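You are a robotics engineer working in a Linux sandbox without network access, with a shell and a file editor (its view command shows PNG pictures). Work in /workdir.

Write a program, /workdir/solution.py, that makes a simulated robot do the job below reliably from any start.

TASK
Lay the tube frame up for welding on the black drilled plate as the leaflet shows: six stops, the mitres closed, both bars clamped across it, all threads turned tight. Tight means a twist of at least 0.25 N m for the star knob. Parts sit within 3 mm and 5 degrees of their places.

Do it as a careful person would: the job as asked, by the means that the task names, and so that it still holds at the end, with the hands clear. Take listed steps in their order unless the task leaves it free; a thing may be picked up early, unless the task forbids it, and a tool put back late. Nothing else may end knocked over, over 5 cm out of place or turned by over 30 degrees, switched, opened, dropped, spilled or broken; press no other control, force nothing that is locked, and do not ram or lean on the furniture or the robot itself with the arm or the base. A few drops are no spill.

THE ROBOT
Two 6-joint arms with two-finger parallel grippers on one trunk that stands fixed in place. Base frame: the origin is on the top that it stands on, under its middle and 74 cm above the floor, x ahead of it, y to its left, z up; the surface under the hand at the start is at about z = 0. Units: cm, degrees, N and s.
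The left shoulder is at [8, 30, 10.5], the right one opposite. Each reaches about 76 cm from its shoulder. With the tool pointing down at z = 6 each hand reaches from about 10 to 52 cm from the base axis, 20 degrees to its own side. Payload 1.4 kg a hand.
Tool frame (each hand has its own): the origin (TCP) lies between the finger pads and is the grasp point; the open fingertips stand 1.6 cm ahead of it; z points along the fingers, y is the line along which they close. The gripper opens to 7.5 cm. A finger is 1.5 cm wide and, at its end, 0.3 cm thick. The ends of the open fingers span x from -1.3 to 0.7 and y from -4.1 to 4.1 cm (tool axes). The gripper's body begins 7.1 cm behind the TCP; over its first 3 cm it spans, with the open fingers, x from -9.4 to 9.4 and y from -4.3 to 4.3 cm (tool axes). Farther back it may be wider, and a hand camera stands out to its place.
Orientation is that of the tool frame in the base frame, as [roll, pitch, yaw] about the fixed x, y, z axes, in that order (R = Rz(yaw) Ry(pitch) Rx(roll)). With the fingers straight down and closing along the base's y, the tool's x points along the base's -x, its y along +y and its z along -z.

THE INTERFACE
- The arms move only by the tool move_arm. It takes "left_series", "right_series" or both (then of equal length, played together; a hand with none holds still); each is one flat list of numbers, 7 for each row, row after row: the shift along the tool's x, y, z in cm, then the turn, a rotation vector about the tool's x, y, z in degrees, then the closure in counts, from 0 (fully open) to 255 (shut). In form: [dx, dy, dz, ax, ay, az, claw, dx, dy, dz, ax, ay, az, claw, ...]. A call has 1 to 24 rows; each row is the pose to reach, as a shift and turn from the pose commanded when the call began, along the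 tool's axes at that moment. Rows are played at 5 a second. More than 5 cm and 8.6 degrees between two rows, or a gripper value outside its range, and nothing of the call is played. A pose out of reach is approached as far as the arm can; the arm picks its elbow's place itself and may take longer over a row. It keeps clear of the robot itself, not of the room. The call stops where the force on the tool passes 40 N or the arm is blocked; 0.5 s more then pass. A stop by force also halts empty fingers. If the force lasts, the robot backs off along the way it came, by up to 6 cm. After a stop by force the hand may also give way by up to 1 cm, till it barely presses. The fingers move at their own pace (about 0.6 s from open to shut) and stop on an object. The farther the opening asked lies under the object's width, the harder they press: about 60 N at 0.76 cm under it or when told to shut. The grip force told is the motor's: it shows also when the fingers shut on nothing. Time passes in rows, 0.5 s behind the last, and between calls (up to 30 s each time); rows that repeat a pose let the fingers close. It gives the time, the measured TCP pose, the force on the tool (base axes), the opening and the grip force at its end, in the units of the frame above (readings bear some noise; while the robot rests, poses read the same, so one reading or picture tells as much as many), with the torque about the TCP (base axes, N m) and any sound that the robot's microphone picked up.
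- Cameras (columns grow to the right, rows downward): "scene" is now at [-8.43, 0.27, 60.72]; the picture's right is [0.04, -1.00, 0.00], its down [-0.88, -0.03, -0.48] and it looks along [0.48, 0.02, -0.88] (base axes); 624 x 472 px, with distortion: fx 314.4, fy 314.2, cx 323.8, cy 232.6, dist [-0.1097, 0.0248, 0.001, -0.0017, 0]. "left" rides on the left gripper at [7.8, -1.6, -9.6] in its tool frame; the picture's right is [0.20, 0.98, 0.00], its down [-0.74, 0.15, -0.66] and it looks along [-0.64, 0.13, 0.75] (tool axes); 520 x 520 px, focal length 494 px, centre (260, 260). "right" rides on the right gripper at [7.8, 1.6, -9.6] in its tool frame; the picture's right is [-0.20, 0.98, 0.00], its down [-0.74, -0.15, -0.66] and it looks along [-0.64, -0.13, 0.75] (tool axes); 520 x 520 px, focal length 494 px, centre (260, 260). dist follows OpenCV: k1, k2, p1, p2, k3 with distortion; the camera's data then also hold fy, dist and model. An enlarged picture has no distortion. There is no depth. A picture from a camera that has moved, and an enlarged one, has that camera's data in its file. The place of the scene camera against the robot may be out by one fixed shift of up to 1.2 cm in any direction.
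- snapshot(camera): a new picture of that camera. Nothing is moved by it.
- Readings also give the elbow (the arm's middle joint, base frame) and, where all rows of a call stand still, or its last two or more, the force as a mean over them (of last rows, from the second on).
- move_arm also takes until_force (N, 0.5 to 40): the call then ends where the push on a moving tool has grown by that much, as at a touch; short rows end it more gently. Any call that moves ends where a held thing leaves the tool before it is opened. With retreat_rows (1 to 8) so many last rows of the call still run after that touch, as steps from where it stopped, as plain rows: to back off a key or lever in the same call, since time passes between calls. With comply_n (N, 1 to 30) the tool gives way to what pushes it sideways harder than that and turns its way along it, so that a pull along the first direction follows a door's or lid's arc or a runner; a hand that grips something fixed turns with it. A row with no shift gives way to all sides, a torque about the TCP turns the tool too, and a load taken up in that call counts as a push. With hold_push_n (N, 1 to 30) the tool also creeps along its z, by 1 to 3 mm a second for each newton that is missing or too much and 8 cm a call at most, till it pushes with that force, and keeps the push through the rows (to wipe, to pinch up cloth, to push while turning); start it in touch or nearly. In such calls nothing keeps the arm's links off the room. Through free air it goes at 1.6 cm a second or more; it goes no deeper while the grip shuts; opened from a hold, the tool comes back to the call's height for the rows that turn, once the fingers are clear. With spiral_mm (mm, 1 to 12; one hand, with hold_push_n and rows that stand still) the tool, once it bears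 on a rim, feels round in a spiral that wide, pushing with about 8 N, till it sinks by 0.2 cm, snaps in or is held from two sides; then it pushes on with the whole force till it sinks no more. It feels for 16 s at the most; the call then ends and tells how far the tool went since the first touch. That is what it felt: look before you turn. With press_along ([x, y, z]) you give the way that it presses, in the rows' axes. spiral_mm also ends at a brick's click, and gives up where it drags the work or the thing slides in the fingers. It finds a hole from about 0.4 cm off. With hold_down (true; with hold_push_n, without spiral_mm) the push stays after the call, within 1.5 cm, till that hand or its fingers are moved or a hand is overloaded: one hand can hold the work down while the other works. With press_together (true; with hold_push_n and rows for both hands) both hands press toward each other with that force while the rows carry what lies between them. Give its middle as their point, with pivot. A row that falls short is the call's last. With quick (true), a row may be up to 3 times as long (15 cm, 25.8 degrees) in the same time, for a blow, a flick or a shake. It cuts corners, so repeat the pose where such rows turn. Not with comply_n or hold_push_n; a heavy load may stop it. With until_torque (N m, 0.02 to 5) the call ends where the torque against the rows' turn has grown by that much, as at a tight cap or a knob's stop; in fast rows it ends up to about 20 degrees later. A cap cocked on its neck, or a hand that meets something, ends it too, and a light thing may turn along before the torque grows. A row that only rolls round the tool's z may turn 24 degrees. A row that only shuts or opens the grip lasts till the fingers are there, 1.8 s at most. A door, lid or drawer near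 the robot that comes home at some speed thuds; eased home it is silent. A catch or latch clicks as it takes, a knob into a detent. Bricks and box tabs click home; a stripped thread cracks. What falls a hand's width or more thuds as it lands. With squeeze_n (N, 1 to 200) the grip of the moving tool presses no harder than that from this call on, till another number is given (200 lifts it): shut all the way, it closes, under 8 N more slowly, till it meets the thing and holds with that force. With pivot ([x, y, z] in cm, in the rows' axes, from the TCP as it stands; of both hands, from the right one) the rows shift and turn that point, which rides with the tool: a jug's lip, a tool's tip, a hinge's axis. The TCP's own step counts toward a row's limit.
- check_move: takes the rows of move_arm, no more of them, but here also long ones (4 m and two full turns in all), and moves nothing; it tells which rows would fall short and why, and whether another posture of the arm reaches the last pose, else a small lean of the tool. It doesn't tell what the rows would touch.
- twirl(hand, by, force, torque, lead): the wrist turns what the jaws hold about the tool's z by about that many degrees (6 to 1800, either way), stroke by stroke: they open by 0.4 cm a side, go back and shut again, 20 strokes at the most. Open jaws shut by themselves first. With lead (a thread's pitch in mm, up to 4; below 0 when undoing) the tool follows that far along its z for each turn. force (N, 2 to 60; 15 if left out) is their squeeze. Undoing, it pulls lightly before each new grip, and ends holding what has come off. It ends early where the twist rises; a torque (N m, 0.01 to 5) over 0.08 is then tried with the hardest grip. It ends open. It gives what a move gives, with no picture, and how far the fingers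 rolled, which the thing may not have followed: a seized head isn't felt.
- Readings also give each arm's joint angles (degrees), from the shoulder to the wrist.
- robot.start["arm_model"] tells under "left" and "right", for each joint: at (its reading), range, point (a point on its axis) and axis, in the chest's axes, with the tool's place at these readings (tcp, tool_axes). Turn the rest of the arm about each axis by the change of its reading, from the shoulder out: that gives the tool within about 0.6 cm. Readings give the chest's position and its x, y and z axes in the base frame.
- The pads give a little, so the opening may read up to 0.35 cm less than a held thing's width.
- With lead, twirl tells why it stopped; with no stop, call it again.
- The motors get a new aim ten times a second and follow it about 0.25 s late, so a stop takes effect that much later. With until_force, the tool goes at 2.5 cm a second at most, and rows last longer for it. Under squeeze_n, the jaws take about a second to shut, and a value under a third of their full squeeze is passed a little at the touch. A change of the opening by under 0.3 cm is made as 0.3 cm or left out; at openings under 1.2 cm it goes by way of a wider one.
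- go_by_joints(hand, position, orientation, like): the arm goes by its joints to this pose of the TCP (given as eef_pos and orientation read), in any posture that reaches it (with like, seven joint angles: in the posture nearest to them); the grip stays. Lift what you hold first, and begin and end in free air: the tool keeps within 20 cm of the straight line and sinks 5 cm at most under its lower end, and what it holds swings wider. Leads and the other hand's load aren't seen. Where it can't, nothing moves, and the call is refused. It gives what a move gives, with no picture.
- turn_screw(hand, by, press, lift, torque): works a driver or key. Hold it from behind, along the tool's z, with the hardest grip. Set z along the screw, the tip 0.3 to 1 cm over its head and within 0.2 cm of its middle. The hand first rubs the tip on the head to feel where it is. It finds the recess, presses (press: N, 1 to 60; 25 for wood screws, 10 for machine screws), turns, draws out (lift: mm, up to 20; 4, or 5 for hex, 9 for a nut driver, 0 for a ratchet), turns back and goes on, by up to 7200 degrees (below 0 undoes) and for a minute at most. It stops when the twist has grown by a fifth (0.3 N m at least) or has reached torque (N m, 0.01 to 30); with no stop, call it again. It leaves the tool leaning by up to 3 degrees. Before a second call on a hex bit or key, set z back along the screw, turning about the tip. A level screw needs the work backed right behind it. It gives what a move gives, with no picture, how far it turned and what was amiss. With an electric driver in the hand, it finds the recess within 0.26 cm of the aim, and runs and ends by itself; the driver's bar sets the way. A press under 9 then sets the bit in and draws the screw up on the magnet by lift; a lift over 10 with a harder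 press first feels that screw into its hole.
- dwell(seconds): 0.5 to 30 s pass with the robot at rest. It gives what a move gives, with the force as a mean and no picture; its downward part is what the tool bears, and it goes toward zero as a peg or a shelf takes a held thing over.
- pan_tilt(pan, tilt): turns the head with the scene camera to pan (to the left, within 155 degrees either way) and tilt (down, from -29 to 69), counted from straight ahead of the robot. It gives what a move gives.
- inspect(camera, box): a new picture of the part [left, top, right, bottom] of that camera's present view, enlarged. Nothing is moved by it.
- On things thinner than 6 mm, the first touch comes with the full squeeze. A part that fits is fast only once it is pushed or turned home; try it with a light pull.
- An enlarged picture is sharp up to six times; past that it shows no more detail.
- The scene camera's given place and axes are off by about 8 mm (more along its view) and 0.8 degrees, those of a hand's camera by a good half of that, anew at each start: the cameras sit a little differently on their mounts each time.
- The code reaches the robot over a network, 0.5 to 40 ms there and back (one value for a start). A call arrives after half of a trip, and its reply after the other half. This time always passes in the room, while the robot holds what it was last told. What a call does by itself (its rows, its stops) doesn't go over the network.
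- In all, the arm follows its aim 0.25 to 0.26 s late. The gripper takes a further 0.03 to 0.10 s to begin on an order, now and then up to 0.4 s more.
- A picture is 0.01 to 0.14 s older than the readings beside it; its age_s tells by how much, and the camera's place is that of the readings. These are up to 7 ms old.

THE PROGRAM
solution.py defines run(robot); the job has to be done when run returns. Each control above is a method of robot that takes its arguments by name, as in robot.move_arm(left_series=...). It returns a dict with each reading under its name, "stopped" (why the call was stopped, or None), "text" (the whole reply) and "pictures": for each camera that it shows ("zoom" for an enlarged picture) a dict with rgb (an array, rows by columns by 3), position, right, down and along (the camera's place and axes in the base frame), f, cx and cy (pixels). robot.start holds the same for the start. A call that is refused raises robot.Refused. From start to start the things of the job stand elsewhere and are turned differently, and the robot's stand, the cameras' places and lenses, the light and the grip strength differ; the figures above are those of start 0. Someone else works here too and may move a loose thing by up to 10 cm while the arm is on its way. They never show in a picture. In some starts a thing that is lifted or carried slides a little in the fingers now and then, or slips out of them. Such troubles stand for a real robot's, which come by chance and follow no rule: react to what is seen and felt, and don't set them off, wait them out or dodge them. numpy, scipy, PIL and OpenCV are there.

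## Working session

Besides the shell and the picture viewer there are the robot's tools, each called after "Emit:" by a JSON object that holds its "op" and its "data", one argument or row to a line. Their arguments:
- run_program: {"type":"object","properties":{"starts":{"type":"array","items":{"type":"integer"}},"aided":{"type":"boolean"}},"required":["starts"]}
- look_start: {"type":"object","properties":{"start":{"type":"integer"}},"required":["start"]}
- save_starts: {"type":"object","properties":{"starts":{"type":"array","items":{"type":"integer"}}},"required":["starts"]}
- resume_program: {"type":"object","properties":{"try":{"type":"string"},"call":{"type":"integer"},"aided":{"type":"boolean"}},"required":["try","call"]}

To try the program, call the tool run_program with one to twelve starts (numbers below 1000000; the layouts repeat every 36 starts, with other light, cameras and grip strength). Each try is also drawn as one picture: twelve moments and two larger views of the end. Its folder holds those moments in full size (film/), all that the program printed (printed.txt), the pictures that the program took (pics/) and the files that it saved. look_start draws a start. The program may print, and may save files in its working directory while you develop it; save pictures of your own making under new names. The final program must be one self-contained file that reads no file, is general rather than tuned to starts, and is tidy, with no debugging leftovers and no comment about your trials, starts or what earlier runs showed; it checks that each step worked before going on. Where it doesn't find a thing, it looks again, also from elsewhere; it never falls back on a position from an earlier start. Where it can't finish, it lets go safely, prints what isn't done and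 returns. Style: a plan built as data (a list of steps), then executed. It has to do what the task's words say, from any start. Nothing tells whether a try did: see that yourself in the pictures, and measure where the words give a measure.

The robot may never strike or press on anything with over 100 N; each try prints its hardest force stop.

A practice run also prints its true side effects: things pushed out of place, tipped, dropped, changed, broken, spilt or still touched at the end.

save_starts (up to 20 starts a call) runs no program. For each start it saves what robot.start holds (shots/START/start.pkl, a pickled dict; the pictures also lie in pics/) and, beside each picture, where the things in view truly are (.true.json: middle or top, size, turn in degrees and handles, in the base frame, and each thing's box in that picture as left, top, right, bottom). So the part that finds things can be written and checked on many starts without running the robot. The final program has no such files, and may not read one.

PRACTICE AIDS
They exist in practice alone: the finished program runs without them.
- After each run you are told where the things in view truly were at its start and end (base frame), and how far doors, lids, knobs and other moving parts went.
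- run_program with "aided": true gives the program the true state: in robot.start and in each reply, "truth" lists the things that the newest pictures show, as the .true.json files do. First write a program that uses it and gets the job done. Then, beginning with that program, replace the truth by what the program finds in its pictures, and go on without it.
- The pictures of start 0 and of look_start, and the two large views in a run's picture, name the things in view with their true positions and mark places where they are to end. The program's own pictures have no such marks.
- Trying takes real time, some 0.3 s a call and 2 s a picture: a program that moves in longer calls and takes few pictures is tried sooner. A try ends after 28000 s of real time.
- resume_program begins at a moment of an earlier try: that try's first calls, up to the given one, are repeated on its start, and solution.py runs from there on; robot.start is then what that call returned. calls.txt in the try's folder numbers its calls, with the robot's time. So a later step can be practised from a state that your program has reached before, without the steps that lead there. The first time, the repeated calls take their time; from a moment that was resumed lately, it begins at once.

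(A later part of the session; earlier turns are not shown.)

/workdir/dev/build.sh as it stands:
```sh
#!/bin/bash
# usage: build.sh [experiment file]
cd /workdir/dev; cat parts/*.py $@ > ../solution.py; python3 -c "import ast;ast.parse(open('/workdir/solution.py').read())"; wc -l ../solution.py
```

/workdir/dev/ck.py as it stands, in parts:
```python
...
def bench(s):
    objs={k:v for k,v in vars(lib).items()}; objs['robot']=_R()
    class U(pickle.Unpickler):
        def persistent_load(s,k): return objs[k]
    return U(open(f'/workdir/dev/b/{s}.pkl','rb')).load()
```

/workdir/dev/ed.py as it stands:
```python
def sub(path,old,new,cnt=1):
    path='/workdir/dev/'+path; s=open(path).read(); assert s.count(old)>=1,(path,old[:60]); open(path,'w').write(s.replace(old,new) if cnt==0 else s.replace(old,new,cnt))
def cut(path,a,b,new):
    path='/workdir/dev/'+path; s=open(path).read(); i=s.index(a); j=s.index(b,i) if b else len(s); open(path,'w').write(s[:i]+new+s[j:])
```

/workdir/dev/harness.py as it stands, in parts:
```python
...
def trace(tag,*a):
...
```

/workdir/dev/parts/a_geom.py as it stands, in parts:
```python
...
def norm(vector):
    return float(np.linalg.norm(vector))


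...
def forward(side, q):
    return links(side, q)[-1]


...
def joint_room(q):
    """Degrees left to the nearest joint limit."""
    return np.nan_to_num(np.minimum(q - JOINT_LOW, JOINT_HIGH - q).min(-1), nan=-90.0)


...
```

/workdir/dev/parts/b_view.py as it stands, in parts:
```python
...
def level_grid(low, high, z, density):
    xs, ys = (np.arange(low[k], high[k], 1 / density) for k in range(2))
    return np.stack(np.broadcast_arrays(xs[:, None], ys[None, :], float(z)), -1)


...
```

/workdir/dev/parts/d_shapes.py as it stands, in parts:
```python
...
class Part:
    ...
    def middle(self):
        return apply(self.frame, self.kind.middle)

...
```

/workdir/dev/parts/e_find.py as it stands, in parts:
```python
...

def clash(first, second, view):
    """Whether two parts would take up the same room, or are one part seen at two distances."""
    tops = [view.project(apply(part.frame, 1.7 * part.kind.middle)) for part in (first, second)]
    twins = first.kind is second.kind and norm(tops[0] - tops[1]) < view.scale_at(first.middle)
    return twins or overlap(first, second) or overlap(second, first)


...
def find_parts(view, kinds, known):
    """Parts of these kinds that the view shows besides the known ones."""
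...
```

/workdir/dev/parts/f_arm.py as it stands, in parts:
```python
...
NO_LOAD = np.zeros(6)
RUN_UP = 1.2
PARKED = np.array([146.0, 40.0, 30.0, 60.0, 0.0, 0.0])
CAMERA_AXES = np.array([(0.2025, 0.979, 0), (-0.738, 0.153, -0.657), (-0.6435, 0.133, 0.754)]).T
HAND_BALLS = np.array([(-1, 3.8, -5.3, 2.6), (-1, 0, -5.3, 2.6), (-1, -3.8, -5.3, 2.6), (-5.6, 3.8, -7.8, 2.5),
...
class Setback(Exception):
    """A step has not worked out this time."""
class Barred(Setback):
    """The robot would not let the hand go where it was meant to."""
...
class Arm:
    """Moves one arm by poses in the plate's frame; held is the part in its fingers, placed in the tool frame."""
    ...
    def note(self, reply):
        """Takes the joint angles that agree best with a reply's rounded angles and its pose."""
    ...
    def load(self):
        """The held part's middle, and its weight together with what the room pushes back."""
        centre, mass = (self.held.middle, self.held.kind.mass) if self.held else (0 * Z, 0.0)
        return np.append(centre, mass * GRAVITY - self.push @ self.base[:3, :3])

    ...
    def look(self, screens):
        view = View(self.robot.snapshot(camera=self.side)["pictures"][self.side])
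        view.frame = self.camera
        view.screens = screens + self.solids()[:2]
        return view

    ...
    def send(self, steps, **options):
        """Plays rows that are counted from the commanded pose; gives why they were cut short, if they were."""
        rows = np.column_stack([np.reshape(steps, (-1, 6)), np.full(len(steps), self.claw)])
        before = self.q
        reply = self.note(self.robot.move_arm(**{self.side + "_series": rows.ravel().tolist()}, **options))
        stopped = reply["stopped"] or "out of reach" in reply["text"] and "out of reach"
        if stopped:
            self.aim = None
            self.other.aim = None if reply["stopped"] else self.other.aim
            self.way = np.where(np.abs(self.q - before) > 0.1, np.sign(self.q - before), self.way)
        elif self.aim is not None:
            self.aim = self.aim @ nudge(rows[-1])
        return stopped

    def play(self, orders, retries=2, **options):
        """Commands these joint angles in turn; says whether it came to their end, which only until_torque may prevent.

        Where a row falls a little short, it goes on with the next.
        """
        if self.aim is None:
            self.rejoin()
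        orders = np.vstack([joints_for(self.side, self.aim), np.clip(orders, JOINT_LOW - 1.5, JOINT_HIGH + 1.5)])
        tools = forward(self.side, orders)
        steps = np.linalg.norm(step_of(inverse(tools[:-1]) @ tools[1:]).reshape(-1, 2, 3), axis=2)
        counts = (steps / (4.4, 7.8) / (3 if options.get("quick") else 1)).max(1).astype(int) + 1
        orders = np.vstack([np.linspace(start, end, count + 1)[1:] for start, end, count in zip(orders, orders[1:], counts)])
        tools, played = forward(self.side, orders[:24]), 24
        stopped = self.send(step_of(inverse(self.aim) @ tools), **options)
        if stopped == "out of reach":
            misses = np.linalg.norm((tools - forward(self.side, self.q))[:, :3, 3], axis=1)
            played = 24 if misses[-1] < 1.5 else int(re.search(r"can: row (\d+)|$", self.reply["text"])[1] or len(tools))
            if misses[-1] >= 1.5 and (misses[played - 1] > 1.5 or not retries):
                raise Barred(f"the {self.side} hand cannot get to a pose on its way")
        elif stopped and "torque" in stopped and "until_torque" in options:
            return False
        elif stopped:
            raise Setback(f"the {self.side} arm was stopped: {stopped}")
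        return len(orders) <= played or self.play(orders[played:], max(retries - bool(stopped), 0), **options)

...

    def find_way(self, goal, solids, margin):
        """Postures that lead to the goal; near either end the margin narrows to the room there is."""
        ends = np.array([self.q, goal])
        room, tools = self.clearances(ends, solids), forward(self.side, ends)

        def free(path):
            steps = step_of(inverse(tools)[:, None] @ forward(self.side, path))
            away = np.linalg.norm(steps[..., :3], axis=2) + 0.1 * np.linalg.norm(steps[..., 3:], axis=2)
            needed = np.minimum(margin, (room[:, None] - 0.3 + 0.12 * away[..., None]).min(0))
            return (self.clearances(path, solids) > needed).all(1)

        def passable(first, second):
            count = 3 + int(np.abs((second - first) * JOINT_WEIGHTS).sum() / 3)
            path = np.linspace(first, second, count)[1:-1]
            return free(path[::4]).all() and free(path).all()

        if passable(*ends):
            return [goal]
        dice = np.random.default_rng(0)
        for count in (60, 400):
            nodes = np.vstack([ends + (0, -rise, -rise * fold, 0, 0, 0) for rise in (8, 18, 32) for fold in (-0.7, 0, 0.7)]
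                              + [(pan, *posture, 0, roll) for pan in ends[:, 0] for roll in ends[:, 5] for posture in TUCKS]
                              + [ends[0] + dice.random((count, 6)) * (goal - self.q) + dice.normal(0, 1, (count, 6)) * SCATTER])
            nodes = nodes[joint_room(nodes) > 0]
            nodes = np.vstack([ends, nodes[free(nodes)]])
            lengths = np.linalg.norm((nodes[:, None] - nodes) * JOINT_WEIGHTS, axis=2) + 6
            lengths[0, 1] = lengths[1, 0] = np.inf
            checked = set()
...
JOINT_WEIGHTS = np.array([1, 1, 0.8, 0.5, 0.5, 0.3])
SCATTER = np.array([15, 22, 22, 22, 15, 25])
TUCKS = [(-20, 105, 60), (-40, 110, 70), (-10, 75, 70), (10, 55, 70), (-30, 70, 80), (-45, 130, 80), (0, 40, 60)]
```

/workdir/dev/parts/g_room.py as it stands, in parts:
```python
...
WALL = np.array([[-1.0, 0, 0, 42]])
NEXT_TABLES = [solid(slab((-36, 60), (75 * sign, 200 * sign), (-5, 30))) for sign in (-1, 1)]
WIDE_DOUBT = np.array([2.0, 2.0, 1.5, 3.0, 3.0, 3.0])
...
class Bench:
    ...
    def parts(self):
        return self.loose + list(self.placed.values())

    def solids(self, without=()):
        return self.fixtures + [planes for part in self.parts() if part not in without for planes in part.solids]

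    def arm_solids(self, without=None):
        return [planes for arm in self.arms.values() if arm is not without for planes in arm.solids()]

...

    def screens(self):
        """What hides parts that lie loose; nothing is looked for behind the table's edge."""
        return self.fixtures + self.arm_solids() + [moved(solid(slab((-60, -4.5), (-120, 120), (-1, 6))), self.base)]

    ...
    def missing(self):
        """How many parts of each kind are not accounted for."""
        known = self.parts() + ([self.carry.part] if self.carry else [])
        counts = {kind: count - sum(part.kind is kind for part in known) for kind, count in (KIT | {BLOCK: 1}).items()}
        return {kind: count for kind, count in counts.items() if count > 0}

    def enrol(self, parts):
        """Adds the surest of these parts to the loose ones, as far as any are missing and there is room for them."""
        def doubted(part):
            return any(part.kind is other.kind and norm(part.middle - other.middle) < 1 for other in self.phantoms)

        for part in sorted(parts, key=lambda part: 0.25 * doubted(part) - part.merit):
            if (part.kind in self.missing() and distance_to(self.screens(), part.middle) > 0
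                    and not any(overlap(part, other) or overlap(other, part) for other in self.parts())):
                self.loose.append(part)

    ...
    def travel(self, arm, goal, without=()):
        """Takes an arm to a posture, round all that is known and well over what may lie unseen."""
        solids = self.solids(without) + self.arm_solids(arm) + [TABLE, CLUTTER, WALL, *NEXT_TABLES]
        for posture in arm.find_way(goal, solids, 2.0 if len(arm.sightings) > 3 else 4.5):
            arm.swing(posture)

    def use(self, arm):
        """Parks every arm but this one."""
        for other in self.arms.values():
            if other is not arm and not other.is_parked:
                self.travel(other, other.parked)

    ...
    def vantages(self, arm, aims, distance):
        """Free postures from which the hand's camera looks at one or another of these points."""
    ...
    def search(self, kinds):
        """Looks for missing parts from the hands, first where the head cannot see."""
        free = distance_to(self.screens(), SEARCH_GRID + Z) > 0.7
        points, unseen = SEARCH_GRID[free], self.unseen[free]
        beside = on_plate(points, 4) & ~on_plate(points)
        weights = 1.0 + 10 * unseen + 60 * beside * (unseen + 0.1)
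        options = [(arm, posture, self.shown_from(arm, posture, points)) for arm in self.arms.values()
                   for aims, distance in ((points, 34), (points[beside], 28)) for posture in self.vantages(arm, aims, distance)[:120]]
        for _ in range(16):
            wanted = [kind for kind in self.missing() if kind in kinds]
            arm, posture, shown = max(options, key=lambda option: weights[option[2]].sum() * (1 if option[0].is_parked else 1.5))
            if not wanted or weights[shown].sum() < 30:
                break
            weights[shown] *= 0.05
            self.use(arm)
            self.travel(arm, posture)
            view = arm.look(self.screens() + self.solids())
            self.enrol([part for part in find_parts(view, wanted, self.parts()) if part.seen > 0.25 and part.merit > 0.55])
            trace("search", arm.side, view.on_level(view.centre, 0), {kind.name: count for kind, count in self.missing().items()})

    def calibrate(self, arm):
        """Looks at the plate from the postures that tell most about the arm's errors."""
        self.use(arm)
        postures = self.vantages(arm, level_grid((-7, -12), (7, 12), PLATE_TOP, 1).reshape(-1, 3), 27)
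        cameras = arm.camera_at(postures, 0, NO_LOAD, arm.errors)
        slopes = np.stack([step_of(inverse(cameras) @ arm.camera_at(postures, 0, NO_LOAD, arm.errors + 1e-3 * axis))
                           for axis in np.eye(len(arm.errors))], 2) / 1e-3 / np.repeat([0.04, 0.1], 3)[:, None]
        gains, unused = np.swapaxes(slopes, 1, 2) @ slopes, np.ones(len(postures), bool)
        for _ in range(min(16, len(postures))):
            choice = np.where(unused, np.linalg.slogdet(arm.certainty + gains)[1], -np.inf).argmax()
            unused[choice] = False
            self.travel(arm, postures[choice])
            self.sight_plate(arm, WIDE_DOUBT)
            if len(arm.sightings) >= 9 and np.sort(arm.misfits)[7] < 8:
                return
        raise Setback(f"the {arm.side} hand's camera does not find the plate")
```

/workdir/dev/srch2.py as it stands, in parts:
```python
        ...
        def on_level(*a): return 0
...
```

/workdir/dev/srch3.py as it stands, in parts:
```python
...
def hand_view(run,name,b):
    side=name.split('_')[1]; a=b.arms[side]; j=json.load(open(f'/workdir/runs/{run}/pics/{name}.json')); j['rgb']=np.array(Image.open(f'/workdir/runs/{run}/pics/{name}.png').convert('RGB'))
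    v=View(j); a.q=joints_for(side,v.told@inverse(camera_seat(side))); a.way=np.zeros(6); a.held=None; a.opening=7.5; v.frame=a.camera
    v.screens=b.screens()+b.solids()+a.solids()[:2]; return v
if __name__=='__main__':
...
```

View /tmp/m.png

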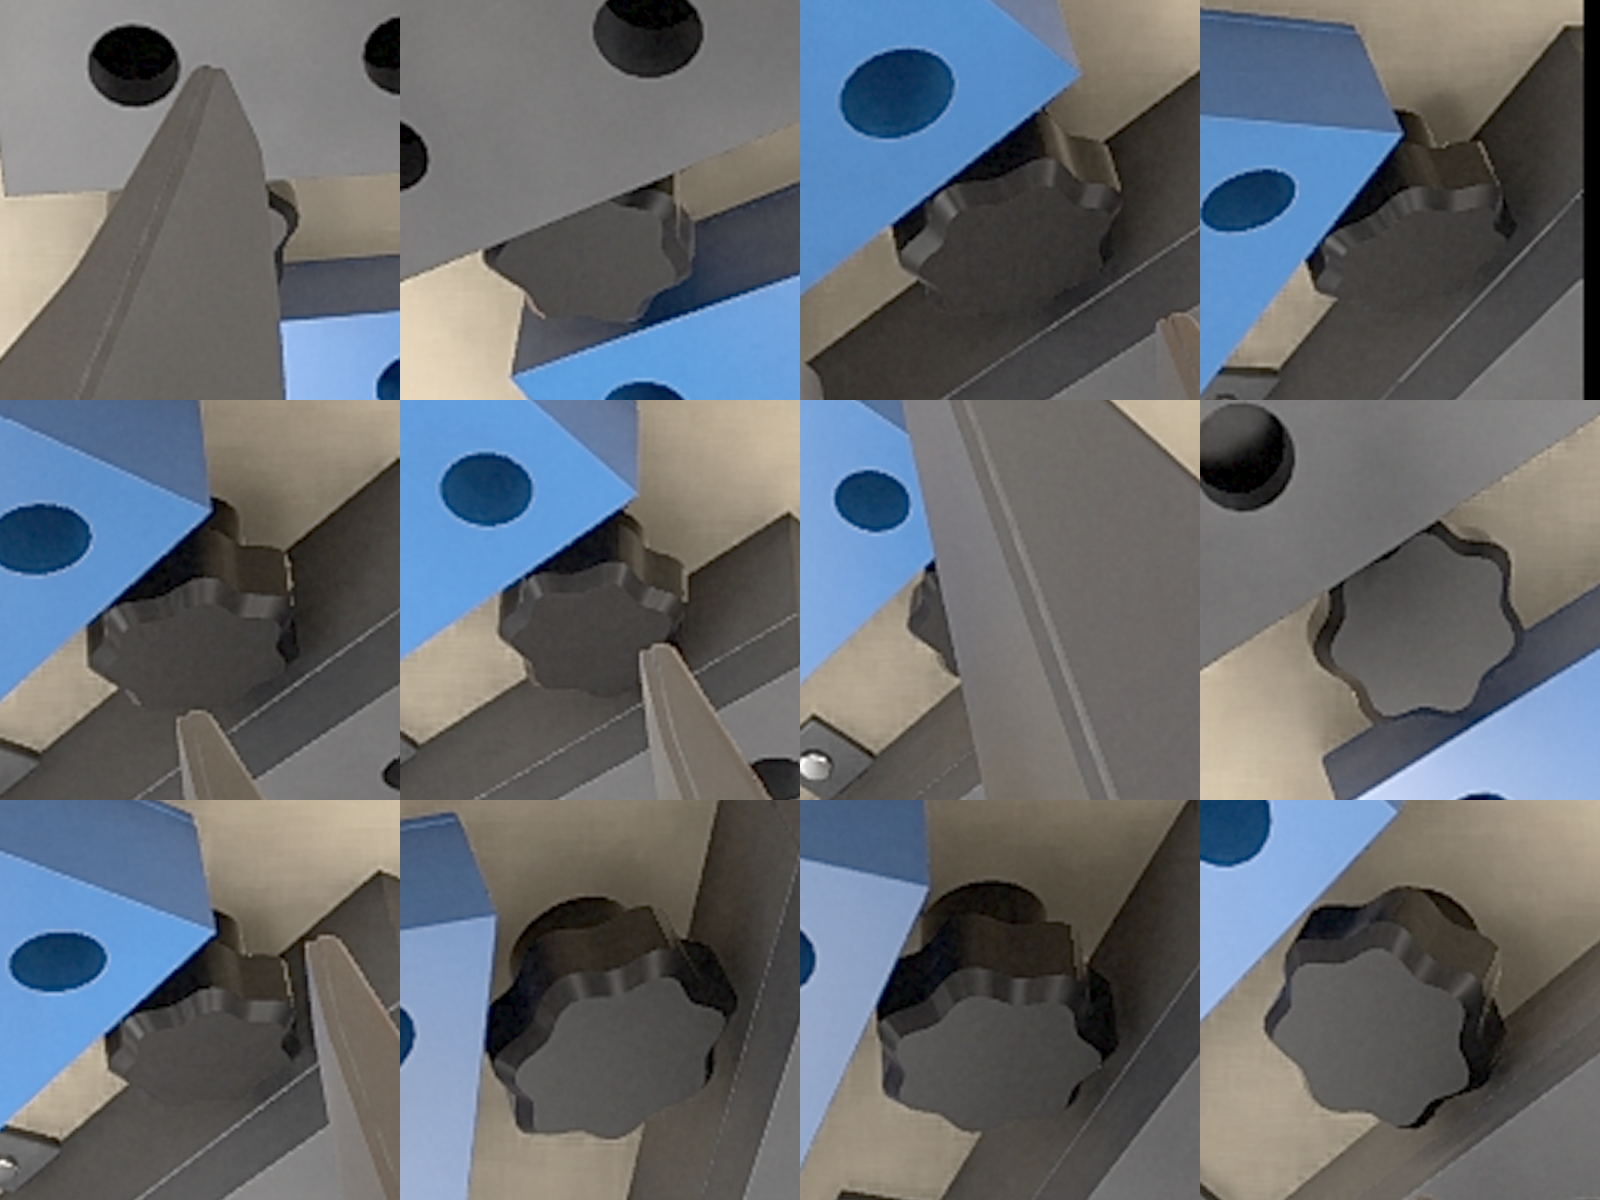

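```bash
cd /workdir/dev; cat ed.py; cp -r parts parts_bak6; python3 - <<'E'
from ed import *
sub('parts/g_room.py','''    def screens(self):
        """What hides parts that lie loose; nothing is looked for behind the table's edge."""
        return self.fixtures + self.arm_solids() + [''','''    def screens(self, without=None):
        """What hides parts that lie loose; nothing is looked for behind the table's edge."""
        return self.fixtures + self.arm_solids(without) + [''')
sub('parts/g_room.py','''            view = arm.look(self.screens() + self.solids())
''','''            view = arm.look(self.screens(arm) + self.solids() + arm.solids()[5:7])
''')
E
sed -i 's/v.screens=b.screens()+b.solids()+a.solids()\[:2\]/v.screens=b.screens(a)+b.solids()+a.solids()[:2]+a.solids()[5:7]/' srch3.py; OMP_NUM_THREADS=1 python3 srch3.py; grep -B3 -A3 "was blocked" ../runs/034_start25/trace.txt | cut -c1-200
```

```text
def sub(path,old,new,cnt=1):
    path='/workdir/dev/'+path; s=open(path).read(); assert s.count(old)>=1,(path,old[:60]); open(path,'w').write(s.replace(old,new) if cnt==0 else s.replace(old,new,cnt))
def cut(path,a,b,new):
    path='/workdir/dev/'+path; s=open(path).read(); i=s.index(a); j=s.index(b,i) if b else len(s); open(path,'w').write(s[:i]+new+s[j:])
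084_right guess [array([ -6. , -19.8])] fit [0. 0.] m0.00 s0.00 c0.50 v0.11 found [([10.0, -39.4, -0.0], np.float64(0.98))] dist 2.0 []
092_right guess [array([ -9.2, -19.4])] fit [-0.18 -0.03] m0.76 s0.91 c0.99 v0.40 found [([-9.1, -19.5, -0.0], np.float64(0.76))] dist 2.0348282 []
111_right guess [array([ -9.6, -19.8])] fit [0.17 0.35] m0.51 s0.60 c1.00 v0.46 found [([-8.6, -18.9, -0.0], np.float64(0.61))] dist 1.6545601 []
1021_right guess [array([-11.2, -19.8])] fit [ 0.07 -0.1 ] m0.68 s0.82 c0.99 v0.40 found [([-8.8, -19.6, -0.0], np.float64(0.68))] dist 2.1014843 []
1052_right guess [array([-10. , -19.8])] fit [-0.01 -0.26] m0.81 s0.92 c0.98 v0.52 found [([-8.9, -19.8, -0.0], np.float64(0.8))] dist 2.2599697 []
1121_right guess [array([-10. , -20.2]), array([ -6.8, -18.2]), array([-11.6, -18.2])] fit [-0.07 -0.23] m0.72 s0.81 c0.99 v0.57 found [([-9.0, -19.7, -0.0], np.float64(0.72)), ([-11.6, -17.1, -0.0], np.float64(0.63)), ([0.1, -9.0, 4.5], np.float64(0.62))] dist 2.2317142 []
1198_right guess [] fit [-0.22 -0.32] m0.21 s0.42 c0.39 v0.43 found [] dist 2.3182297 []
1291_right guess [array([ -9.2, -19.4])] fit [-0.22 -0.37] m0.64 s0.68 c0.94 v0.73 found [([-9.1, -19.9, 0.0], np.float64(0.64))] dist 2.373085 []
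1435_right guess [array([ -9.6, -19.8])] fit [ 0.01 -0.06] m0.82 s0.93 c0.98 v0.55 found [([-8.9, -19.6, -0.0], np.float64(0.82))] dist 2.0601254 []
1391_right guess [] fit [ 0.11 -0.08] m0.93 s0.95 c0.81 v0.91 found [] dist 2.080103 []
1483_right guess [array([-10. , -19.8])] fit [ 0.01 -0.19] m0.92 s0.97 c0.89 v0.75 found [([-8.9, -19.7, -0.1], np.float64(0.92)), ([-11.4, -16.7, -0.0], np.float64(0.62))] dist 2.1904373 []
827_right guess [array([ -9.6, -19.4])] fit [-0.07 -0.16] m0.90 s0.92 c0.80 v0.90 found [([-9.0, -19.7, -0.0], np.float64(0.9))] dist 2.1547184 []
[209] refind stop p m0.94 s0.94 c0.85 v1.00 #31 [0.03 0.09 0.05]
[211] TEXT check_move ["right hand would fall short: row 1, 2, 3 (row 1: the arm would meet the robot's body; short by 2.5 cm and 8.0 degrees; no clear posture reaches the last pose from here; it does
[211] carry stop pin left None 37.80 [-20.91  -2.47   0.19] [-5.  15.   2.3] [-79.  58.  39.  52.  -7. 104.] [ -72.   45.   54.   73.   11. -107.] 5.60
[216] TEXT move_arm ['stops so far: 1', 'stopped in row 23 (left hand): the arm was blocked (hand on something outside); the commanded pose is now the measured one']
[216] SETBACK the left arm was stopped: stopped in row 23 (left hand): the arm was blocked (hand on something outside); the commanded pose is now the measured one
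[217] TEXT go_by_joints ['stops so far: 1']
[218] TEXT move_arm ['stops so far: 1']
[219] TEXT move_arm ['stops so far: 1']
```

```bash
cd /workdir/dev; grep -B8 -A8 "no free way" ../runs/041_start3/trace.txt | cut -c1-220; echo; grep -B6 -A6 "SETBACK" ../runs/041_start31/trace.txt | cut -c1-220; echo;  grep -B6 -A3 "SETBACK a short" ../runs/041_start17/trace.txt | cut -c1-260
```

```text
[263] refind stop p m0.66 s0.66 c0.96 v1.00 #44 [0.27 0.18 0.03]
[264] TEXT check_move ['every row is in reach']
[267] refind stop p m0.88 s0.88 c0.98 v1.00 #45 [0.36 0.02 0.08]
[267] miss [-0.24 -0.15 -0.12]
[268] grip 2.30 58.90
[273] holes 0 [ 0. -0.  0. -0.  0.  0.]
[273] load stop p m0.89 s0.97 c0.97 v0.62 #46 [-0.05  0.02 -0.04  0.12  0.34 -0.77]
[277] carry stop pin left 3 25.07 [-24.08  21.99   1.2 ] [10.  10.   2.3] [-124.    2.  140.   59.   25.  -54.] [-21.  42.  69.  60. -59. -80.] 5.20
[282] SETBACK no free way for the left arm
[297] head stop p m0.85 s0.91 c0.98 v0.72 #47 [-0.02  0.01  0.03 -0.26 -0.36  0.  ]
[298] head stop p m0.88 s0.91 c0.97 v0.84 #48 [-0.06  0.01  0.17 -0.17 -0.59  0.  ]
[299] head stop p m0.86 s0.92 c0.98 v0.71 #49 [-0.01  0.01  0.03 -0.41 -0.6   0.  ]
[300] head stop p m0.86 s0.92 c0.98 v0.72 #50 [-0.02 -0.02  0.1  -0.06 -0.36  0.  ]
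[301] head stop p m0.88 s0.94 c0.98 v0.70 #51 [-0.01  0.    0.06 -0.09 -0.57  0.  ]
[301] stock [('clamp ', 43.2, -58.8, 0.7, 0, 1.0), ('blue b', 30.9, -35.6, 1.4, 0, 0.81), ('clamp ', 17.5, -47.2, 0.7, 0, 0.46), ('star k', 28.6, -61.3, 1.5, 0, 0.98), ('short ', 33.8, 37.0, 1.2, 0, 0.96), ('long t', 38.
[301] pano 52
[301] truth [('stop p', 34.5, 6.0, 5.0, -2.0, 0), ('stop p', 24.5, 1.0, 5.0, -18.0, 0), ('stop p', 34.5, -24.0, 5.0, -77.0, 0), ('stop p', 44.5, -19.0, 5.0, 62.0, 0), ('stop p', 24.5, -19.0, 5.0, -47.0, 0), ('stop p', 7.

[228] measure stop p m0.94 s1.00 c0.98 v0.72 #38 [-0.05  0.02  0.1  -0.08 -0.82  0.  ]
[228] STEP 5 lay the long tubes 391.30 473.80
[228] carry long tube left 0 9.59 [ 8.33 32.7  -0.01] [-7.45 -0.    4.5 ] [ -2.  19. 105.  39.  -2.  -6.] [-55.  23.  89.  55. -11. -33.] 5.30
[236] refind long t m0.80 s1.00 c0.89 v0.65 #39 [ 0.16  0.07 -0.03]
[237] TEXT check_move ['every row is in reach']
[240] refind long t m0.12 s0.24 c0.73 v0.51 #40 [-1.61 -1.22 -0.07]
[240] SETBACK a long tube is not where it was
[259] head stop p m0.82 s0.87 c0.98 v0.72 #41 [-0.04  0.03  0.12 -0.41 -0.43  0.  ]
[260] head stop p m0.87 s0.90 c0.97 v0.84 #42 [-0.05 -0.04  0.2  -0.06 -0.5   0.  ]
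[261] head stop p m0.88 s0.94 c0.98 v0.71 #43 [-0.01  0.01  0.05 -0.28 -0.53  0.  ]
[262] head stop p m0.85 s0.91 c0.98 v0.71 #44 [-0.01  0.02  0.11  0.19 -0.45  0.  ]
[263] head stop p m0.86 s0.92 c0.98 v0.71 #45 [-0.01  0.03  0.04 -0.26 -0.72  0.  ]
[264] head stop p m0.83 s0.89 c0.98 v0.71 #46 [-0.04  0.02  0.08 -0.14 -0.49  0.  ]
--
[308] refind long t m0.80 s1.00 c0.98 v0.64 #65 [ 0.19  0.05 -0.06]
[309] TEXT check_move ['every row is in reach']
[312] refind long t m0.76 s0.94 c0.98 v0.68 #66 [0.09 0.03 0.03]
[312] miss [-0.08 -0.02 -0.18]
[313] grip 2.48 49.50
[314] TEXT move_arm ['stopped in row 6 (left hand): the held thing left the tool; the commanded pose is now the measured one']
[314] SETBACK the left arm was stopped: stopped in row 6 (left hand): the held thing left the tool; the commanded pose is now the measured one
[336] head stop p m0.83 s0.88 c0.98 v0.72 #67 [-0.06 -0.02  0.1  -0.2  -0.48  0.  ]
[337] head stop p m0.85 s0.91 c0.97 v0.73 #68 [-0.05 -0.04  0.14 -0.04 -0.38  0.  ]
[338] head stop p m0.88 s0.94 c0.98 v0.71 #69 [-0.01  0.01  0.05 -0.27 -0.53  0.  ]
[339] head stop p m0.81 s0.87 c0.98 v0.72 #70 [-0.02  0.02  0.1   0.09 -0.51  0.  ]
[340] head stop p m0.85 s0.91 c0.98 v0.71 #71 [-0.01  0.03  0.04 -0.29 -0.67  0.  ]
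[341] head stop p m0.83 s0.89 c0.98 v0.71 #72 [-0.04  0.02  0.08 -0.12 -0.48  0.  ]

[390] STEP 6 true up the long tubes 702.20 795.40
[390] STEP 7 lay the short tubes 702.20 795.40
[390] carry short tube left None 20.85 [ 7.49 49.46 -0.02] [-20.08  17.78   0.  ] [-0. 25. 96. 51. -0. -6.] [-75.  16. 108.  48.  -4. -28.] 5.30
[398] refind short  m0.79 s1.00 c0.84 v0.61 #78 [-0.06  0.13 -0.06]
[399] TEXT check_move ['every row is in reach']
[402] refind short  m0.03 s0.26 c0.01 v0.64 #79 [-0.45  0.1  -0.01]
[402] SETBACK a short tube is not where it was
[421] head stop p m0.89 s0.95 c0.98 v0.72 #80 [-0.04  0.01  0.06 -0.12 -0.37  0.  ]
[422] head stop p m0.87 s0.93 c0.98 v0.71 #81 [ 0.02  0.04  0.06 -0.4  -0.34  0.  ]
[423] head stop p m0.81 s0.91 c0.93 v0.54 #82 [-0.01  0.02  0.08 -0.39 -0.48  0.  ]
```

```bash
cd /workdir/dev; python3 - <<'E'
from ed import *
cut('parts/f_arm.py','''        stopped = reply["stopped"] or "out of reach" in''','''        if stopped:
            self.aim = None''','''        stopped = SHORT if re.search("out of reach|was blocked;", reply["text"]) else reply["stopped"]
''')
sub('parts/f_arm.py','''        """Plays rows that are counted from the commanded pose; gives why they were cut short, if they were."""
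''','''        """Plays rows that are counted from the commanded pose; gives why they were cut short, if they were.

        An arm that sags far counts as blocked too, but then the reply names nothing that it is on.
        """
''')
cut('parts/f_arm.py','''        if stopped == "out of reach":''','''        elif stopped and "torque"''','''        if stopped == SHORT:
            misses = np.linalg.norm((tools - forward(self.side, self.q))[:, :3, 3], axis=1)
            row = re.search(r"(?:can:|stopped in) row (\\d+)|$", self.reply["text"])[1]
            played = 24 if misses[-1] < 1.8 else int(row or len(tools))
            if misses[-1] >= 1.8 and (misses[played - 1] > 2.5 or not retries):
                raise Barred(f"the {self.side} hand cannot get to a pose on its way")
''')
sub('parts/f_arm.py','''RUN_UP = 1.2
''','''RUN_UP = 1.2
SHORT = "fell short"
''')
sub('parts/f_arm.py','''    def find_way(self, goal, solids, margin):
        """Postures that lead to the goal; near either end the margin narrows to the room there is."""''','''    def find_way(self, goal, solids, margin, count):
        """Postures that lead to the goal, if so many random ones yield a way; at either end the margin may narrow."""''')
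cut('parts/f_arm.py','''        dice = np.random.default_rng(0)
        for count in''','''

JOINT_WEIGHTS''','''        dice = np.random.default_rng(count)
        nodes = np.vstack([ends + (0, -rise, -rise * fold, 0, 0, 0) for rise in (8, 18, 32) for fold in (-0.7, 0, 0.7)]
                          + [(pan, *posture, 0, roll) for pan in ends[:, 0] for roll in ends[:, 5] for posture in TUCKS]
                          + [ends[0] + dice.random((count, 6)) * (goal - self.q) + dice.normal(0, 1, (count, 6)) * SCATTER])
        nodes = nodes[joint_room(nodes) > 0]
        nodes = np.vstack([ends, nodes[free(nodes)]])
        lengths = np.linalg.norm((nodes[:, None] - nodes) * JOINT_WEIGHTS, axis=2) + 6
        lengths[0, 1] = lengths[1, 0] = np.inf
        checked = set()
        for _ in range(2 * count):
            total, before = dijkstra(lengths, indices=1, return_predecessors=True)
            if np.isinf(total[0]):
                break
            route = [0]
            while route[-1] != 1:
                route.append(before[route[-1]])
            for a, b in zip(route, route[1:]):
                if (a, b) not in checked and not passable(nodes[a], nodes[b]):
                    lengths[a, b] = lengths[b, a] = np.inf
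                    break
                checked.add((a, b))
            else:
                return list(nodes[route[1:]])
        return []
''')
cut('parts/g_room.py','''        for posture in arm.find_way''','''
    def use(''','''        margin = 2.0 if len(arm.sightings) > 3 else 4.5
        for share, count in ((1, 60), (0.7, 150), (0.4, 400)):
            way = arm.find_way(goal, solids, share * margin, count)
            for posture in way:
                arm.swing(posture)
            if way:
                return
        raise Setback(f"no free way for the {arm.side} arm")
''')
cut('parts/g_room.py','''        for _ in range(16):
            wanted''','''
    def calibrate''','''        glimpsed = []
        for _ in range(16):
            wanted = [kind for kind in self.missing() if kind in kinds]
            arm, posture, shown = max(options, key=lambda option: weights[option[2]].sum() * (1 if option[0].is_parked else 1.5))
            if not wanted or weights[shown].sum() < 30:
                break
            weights[shown] *= 0.05
            self.use(arm)
            self.travel(arm, posture)
            view = arm.look(self.screens(arm) + self.solids() + arm.solids()[5:7])
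            found = [part for part in find_parts(view, wanted, self.parts()) if part.seen > 0.25 and part.merit > 0.55]
            self.enrol([part for part in found if part.merit > 0.72 or any(alike(part, other) for other in glimpsed)])
            glimpsed += found
            trace("search", arm.side, view.on_level(view.centre, 0), [(p.kind.name, p.middle.round(1).tolist(), round(float(p.merit), 2)) for p in found], {kind.name: count for kind, count in self.missing().items()})
        self.enrol(glimpsed)
''')
cut('parts/g_room.py','''        def doubted(part):''','''            if (part.kind in self.missing()''','''        for part in sorted(parts, key=lambda part: 0.25 * any(alike(part, other) for other in self.phantoms) - part.merit):
''')
sub('parts/e_find.py','''def clash(first''','''def alike(first, second):
    return first.kind is second.kind and norm(first.middle - second.middle) < 1


def clash(first''')
E
grep -n "was blocked\|out of reach" -h ../runs/*/trace.txt | sed 's/^[0-9]*:\[[0-9]*\] //' | cut -c1-330 | sort | uniq -c | sort -rn | head -12
cat > parktest.py <<'E'
import sys,time,os; sys.path.insert(0,'/workdir/dev')
from fb import *
np.set_printoptions(precision=0,suppress=True,linewidth=200)
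for s in map(int,sys.argv[1:]):
    b=bench(s); st=pickle.load(open(f'/workdir/shots/{s}/start.pkl','rb')); out=f'{s} y{-b.base[1,3]:.0f}:'
    for a in b.arms.values(): a.note(st); a.sightings=[]; a.held=None
    log=[]
    def swing(a,q): log.append(q); a.q=np.array(q)
    Arm.swing=swing; fw=Arm.__dict__.get('_fw') or Arm.find_way; Arm._fw=fw; tries=[]
    Arm.find_way=lambda a,g,so,m,c:(tries.append(m),fw(a,g,so,m,c))[1]
    for a in b.arms.values():
        t=time.time(); log.clear(); tries.clear()
        try: b.travel(a,a.parked); out+=f' {a.side[0]} n{len(log)} m{tries[-1]:.1f} {time.time()-t:.1f}s'
        except Setback as e: out+=' FAIL'
    for a in b.arms.values():
        P=b.vantages(a,level_grid((-7,-12),(7,12),PLATE_TOP,1).reshape(-1,3),27); t=time.time(); log.clear(); tries.clear()
        try: b.travel(a,P[0]); out+=f' | {a.side[0]} {len(P)} n{len(log)} m{tries[-1]:.1f} {time.time()-t:.1f}s'; a.q=a.parked
        except Setback as e: out+=' FAIL'
    print(out,flush=True)
E
ls ../shots | wc -l; (OMP_NUM_THREADS=1 python3 parktest.py $(seq 0 2 35) > /tmp/p0.txt 2>&1 &  OMP_NUM_THREADS=1 python3 parktest.py $(seq 1 2 35) > /tmp/p1.txt 2>&1; wait); cat /tmp/p0.txt /tmp/p1.txt | sort -n
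```

```text
    235 TEXT move_arm ["right hand out of reach, approached as far as the arm can: row 1 (row 1: the arm would meet the robot's body; short by 0.7 cm and 5.0 degrees)"]
    208 TEXT move_arm ["right hand out of reach, approached as far as the arm can: row 1 (row 1: the arm would meet the robot's body; short by 0.6 cm and 5.0 degrees)"]
     31 TEXT move_arm ["right hand out of reach, approached as far as the arm can: row 1 (row 1: the arm would meet the robot's body; short by 0.7 cm and 6.0 degrees)"]
     11 SETBACK the right arm was stopped: stopped in row 2 (right hand): the arm was blocked; the commanded pose is now the measured one
      9 TEXT move_arm ["right hand out of reach, approached as far as the arm can: row 1 (row 1: the arm would meet the robot's body; short by 0.6 cm and 6.0 degrees)"]
      8 SETBACK the right arm was stopped: out of reach
      6 TEXT move_arm ["right hand out of reach, approached as far as the arm can: row 1 (row 1: the arm would meet the robot's body; short by 0.8 cm and 6.0 degrees)"]
      3 TEXT move_arm ["right hand out of reach, approached as far as the arm can: row 7 (row 7: the arm would meet the robot's body; short by 0.5 cm and 5.0 degrees)"]
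      2 TEXT move_arm ["right hand out of reach, approached as far as the arm can: row 8 (row 8: the arm would meet the robot's body; short by 1.4 cm and 2.0 degrees)"]
      2 TEXT move_arm ["right hand out of reach, approached as far as the arm can: row 1 (row 1: the arm would meet the robot's body; short by 1.3 cm and 1.0 degrees)"]
      2 TEXT move_arm ["right hand out of reach, approached as far as the arm can: row 1 (row 1: the arm would meet the robot's body; short by 0.8 cm and 5.0 degrees)"]
      2 TEXT move_arm ["right hand out of reach, approached as far as the arm can: row 1 (row 1: the arm would meet the robot's body; short by 0.8 cm and 1.0 degrees)"]
18
                               ~~~~^^^^^^^^^^^^^^^^^^^^^^^^^^^^^^^^^^^^^^
                               ~~~~^^^^^^^^^^^^^^^^^^^^^^^^^^^^^^^^^^^^^^
    b=bench(s); st=pickle.load(open(f'/workdir/shots/{s}/start.pkl','rb')); out=f'{s} y{-b.base[1,3]:.0f}:'
    b=bench(s); st=pickle.load(open(f'/workdir/shots/{s}/start.pkl','rb')); out=f'{s} y{-b.base[1,3]:.0f}:'
  File "/workdir/dev/parktest.py", line 5, in <module>
  File "/workdir/dev/parktest.py", line 5, in <module>
0 y6: l n2 m4.5 0.8s r n2 m4.5 0.4s | l 194 n2 m4.5 0.5s | r 225 n3 m4.5 0.6s
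FileNotFoundError: [Errno 2] No such file or directory: '/workdir/shots/18/start.pkl'
FileNotFoundError: [Errno 2] No such file or directory: '/workdir/shots/19/start.pkl'
Traceback (most recent call last):
Traceback (most recent call last):
1 y11: l n2 m4.5 0.3s r n2 m4.5 0.4s | l 215 n2 m4.5 0.2s | r 239 n3 m4.5 1.0s
2 y1: l n2 m4.5 1.0s r n2 m4.5 0.5s | l 228 n3 m4.5 0.8s | r 237 n3 m4.5 1.0s
3 y-9: l n3 m4.5 1.1s r n2 m4.5 0.2s | l 233 n3 m4.5 1.3s | r 226 n2 m4.5 0.2s
4 y2: l n2 m4.5 0.9s r n2 m4.5 0.4s | l 229 n3 m4.5 0.8s | r 237 n3 m4.5 0.8s
5 y-9: l n3 m4.5 1.0s r n2 m4.5 0.2s | l 229 n3 m4.5 1.2s | r 222 n2 m4.5 0.3s
6 y1: l n2 m4.5 0.8s r n2 m4.5 0.4s | l 232 n3 m4.5 0.8s | r 239 n3 m4.5 1.1s
7 y11: l n2 m4.5 0.2s r n2 m4.5 0.4s | l 213 n2 m4.5 0.2s | r 236 n3 m4.5 1.0s
8 y0: l n2 m4.5 0.9s r n2 m4.5 0.5s | l 231 n3 m4.5 0.8s | r 232 n3 m4.5 1.0s
9 y-8: l n3 m4.5 1.0s r n2 m4.5 0.2s | l 230 n3 m4.5 1.3s | r 226 n2 m4.5 0.2s
10 y11: l n2 m4.5 0.2s r n2 m4.5 0.4s | l 212 n2 m4.5 0.3s | r 237 n3 m4.5 1.0s
11 y-29: l n3 m1.8 10.1s r n1 m4.5 0.0s | l 189 n3 m1.8 3.0s | r 171 n1 m4.5 0.1s
12 y-29: l n3 m1.8 9.5s r n1 m4.5 0.0s | l 155 n3 m3.1 2.4s | r 181 n1 m4.5 0.1s
13 y-29: l n3 m1.8 9.7s r n1 m4.5 0.0s | l 157 n3 m3.1 2.2s | r 182 n1 m4.5 0.1s
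14 y2: l n2 m4.5 0.9s r n2 m4.5 0.5s | l 229 n3 m4.5 0.8s | r 238 n3 m4.5 1.0s
15 y22: l n2 m4.5 0.1s r n4 m4.5 1.4s | l 188 n1 m4.5 0.1s | r 267 n3 m4.5 0.9s
16 y-8: l n3 m4.5 1.1s r n2 m4.5 0.2s | l 230 n3 m4.5 1.3s | r 227 n2 m4.5 0.2s
17 y-20: l n3 m4.5 1.5s r n1 m4.5 0.1s | l 256 n3 m4.5 0.5s | r 200 n1 m4.5 0.1s
```

```bash
cd /workdir/dev; sed -i 's/NEXT_TABLES = \[solid(slab((-36, 60)/NEXT_TABLES = [solid(slab((-32, 60)/' parts/g_room.py; sed -i 's#shots/{s}/start#shots/{s%18}/start#' parktest.py; (OMP_NUM_THREADS=1 python3 parktest.py 11 12 13 $(seq 18 2 35) > /tmp/p0.txt 2>&1 &  OMP_NUM_THREADS=1 python3 parktest.py $(seq 19 2 35) > /tmp/p1.txt 2>&1; wait); cat /tmp/p0.txt /tmp/p1.txt | sort -n; ./build.sh harness.py expA.py; free -m
```

```text
11 y-29: l n3 m3.1 4.8s r n1 m4.5 0.0s | l 189 n3 m4.5 1.2s | r 171 n1 m4.5 0.1s
12 y-29: l n3 m3.1 4.2s r n1 m4.5 0.0s | l 155 n3 m4.5 1.3s | r 181 n1 m4.5 0.1s
13 y-29: l n3 m3.1 5.0s r n1 m4.5 0.0s | l 157 n3 m4.5 1.3s | r 182 n1 m4.5 0.1s
18 y1: l n2 m4.5 0.9s r n2 m4.5 0.5s | l 225 n3 m4.5 0.9s | r 231 n2 m4.5 1.1s
19 y-10: l n2 m4.5 0.9s r n2 m4.5 0.2s | l 235 n3 m4.5 1.2s | r 222 n2 m4.5 0.2s
20 y-4: l n3 m4.5 1.3s r n2 m4.5 0.5s | l 213 n3 m4.5 0.5s | r 200 n3 m4.5 0.5s
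21 y-20: l n2 m4.5 0.8s r n1 m4.5 0.1s | l 260 n3 m4.5 0.7s | r 199 n1 m4.5 0.1s
22 y-29: l n3 m3.1 4.7s r n1 m4.5 0.1s | l 164 n3 m4.5 1.3s | r 169 n1 m4.5 0.1s
23 y15: l n2 m4.5 0.2s r n2 m1.8 8.8s | l 167 n1 m4.5 0.2s | r 231 n3 m4.5 1.0s
24 y21: l n2 m4.5 0.1s r n3 m4.5 0.9s | l 189 n1 m4.5 0.1s | r 270 n3 m4.5 0.9s
25 y-29: l n3 m3.1 5.1s r n1 m4.5 0.1s | l 173 n3 m4.5 1.5s | r 170 n1 m4.5 0.1s
26 y11: l n2 m4.5 0.2s r n2 m4.5 0.4s | l 207 n2 m4.5 0.2s | r 234 n3 m4.5 1.2s
27 y-18: l n2 m4.5 0.8s r n1 m4.5 0.1s | l 249 n3 m4.5 0.8s | r 199 n1 m4.5 0.1s
28 y-4: l n2 m4.5 0.6s r n2 m4.5 0.4s | l 236 n3 m4.5 0.9s | r 223 n3 m4.5 0.4s
29 y-9: l n2 m4.5 0.9s r n2 m4.5 0.2s | l 232 n3 m4.5 1.2s | r 226 n2 m4.5 0.2s
30 y11: l n2 m4.5 0.2s r n3 m4.5 0.7s | l 203 n2 m4.5 0.3s | r 235 n3 m4.5 1.2s
31 y-4: l n2 m4.5 0.6s r n3 m4.5 0.7s | l 236 n3 m4.5 0.9s | r 226 n2 m4.5 0.5s
32 y6: l n3 m4.5 0.4s r n2 m4.5 0.4s | l 196 n2 m4.5 0.5s | r 225 n3 m4.5 0.8s
33 y1: l n2 m4.5 0.9s r n2 m4.5 0.5s | l 226 n3 m4.5 0.8s | r 233 n2 m4.5 1.0s
34 y-29: l n4 m3.1 4.7s r n1 m4.5 0.1s | l 152 n3 m4.5 1.2s | r 180 n1 m4.5 0.1s
35 y11: l n2 m4.5 0.2s r n2 m4.5 0.3s | l 210 n2 m4.5 0.3s | r 235 n3 m4.5 1.2s
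2725 ../solution.py
               total        used        free      shared  buff/cache   available
Mem:            3984         363        3310          13         562        3621
Swap:              0           0           0
```

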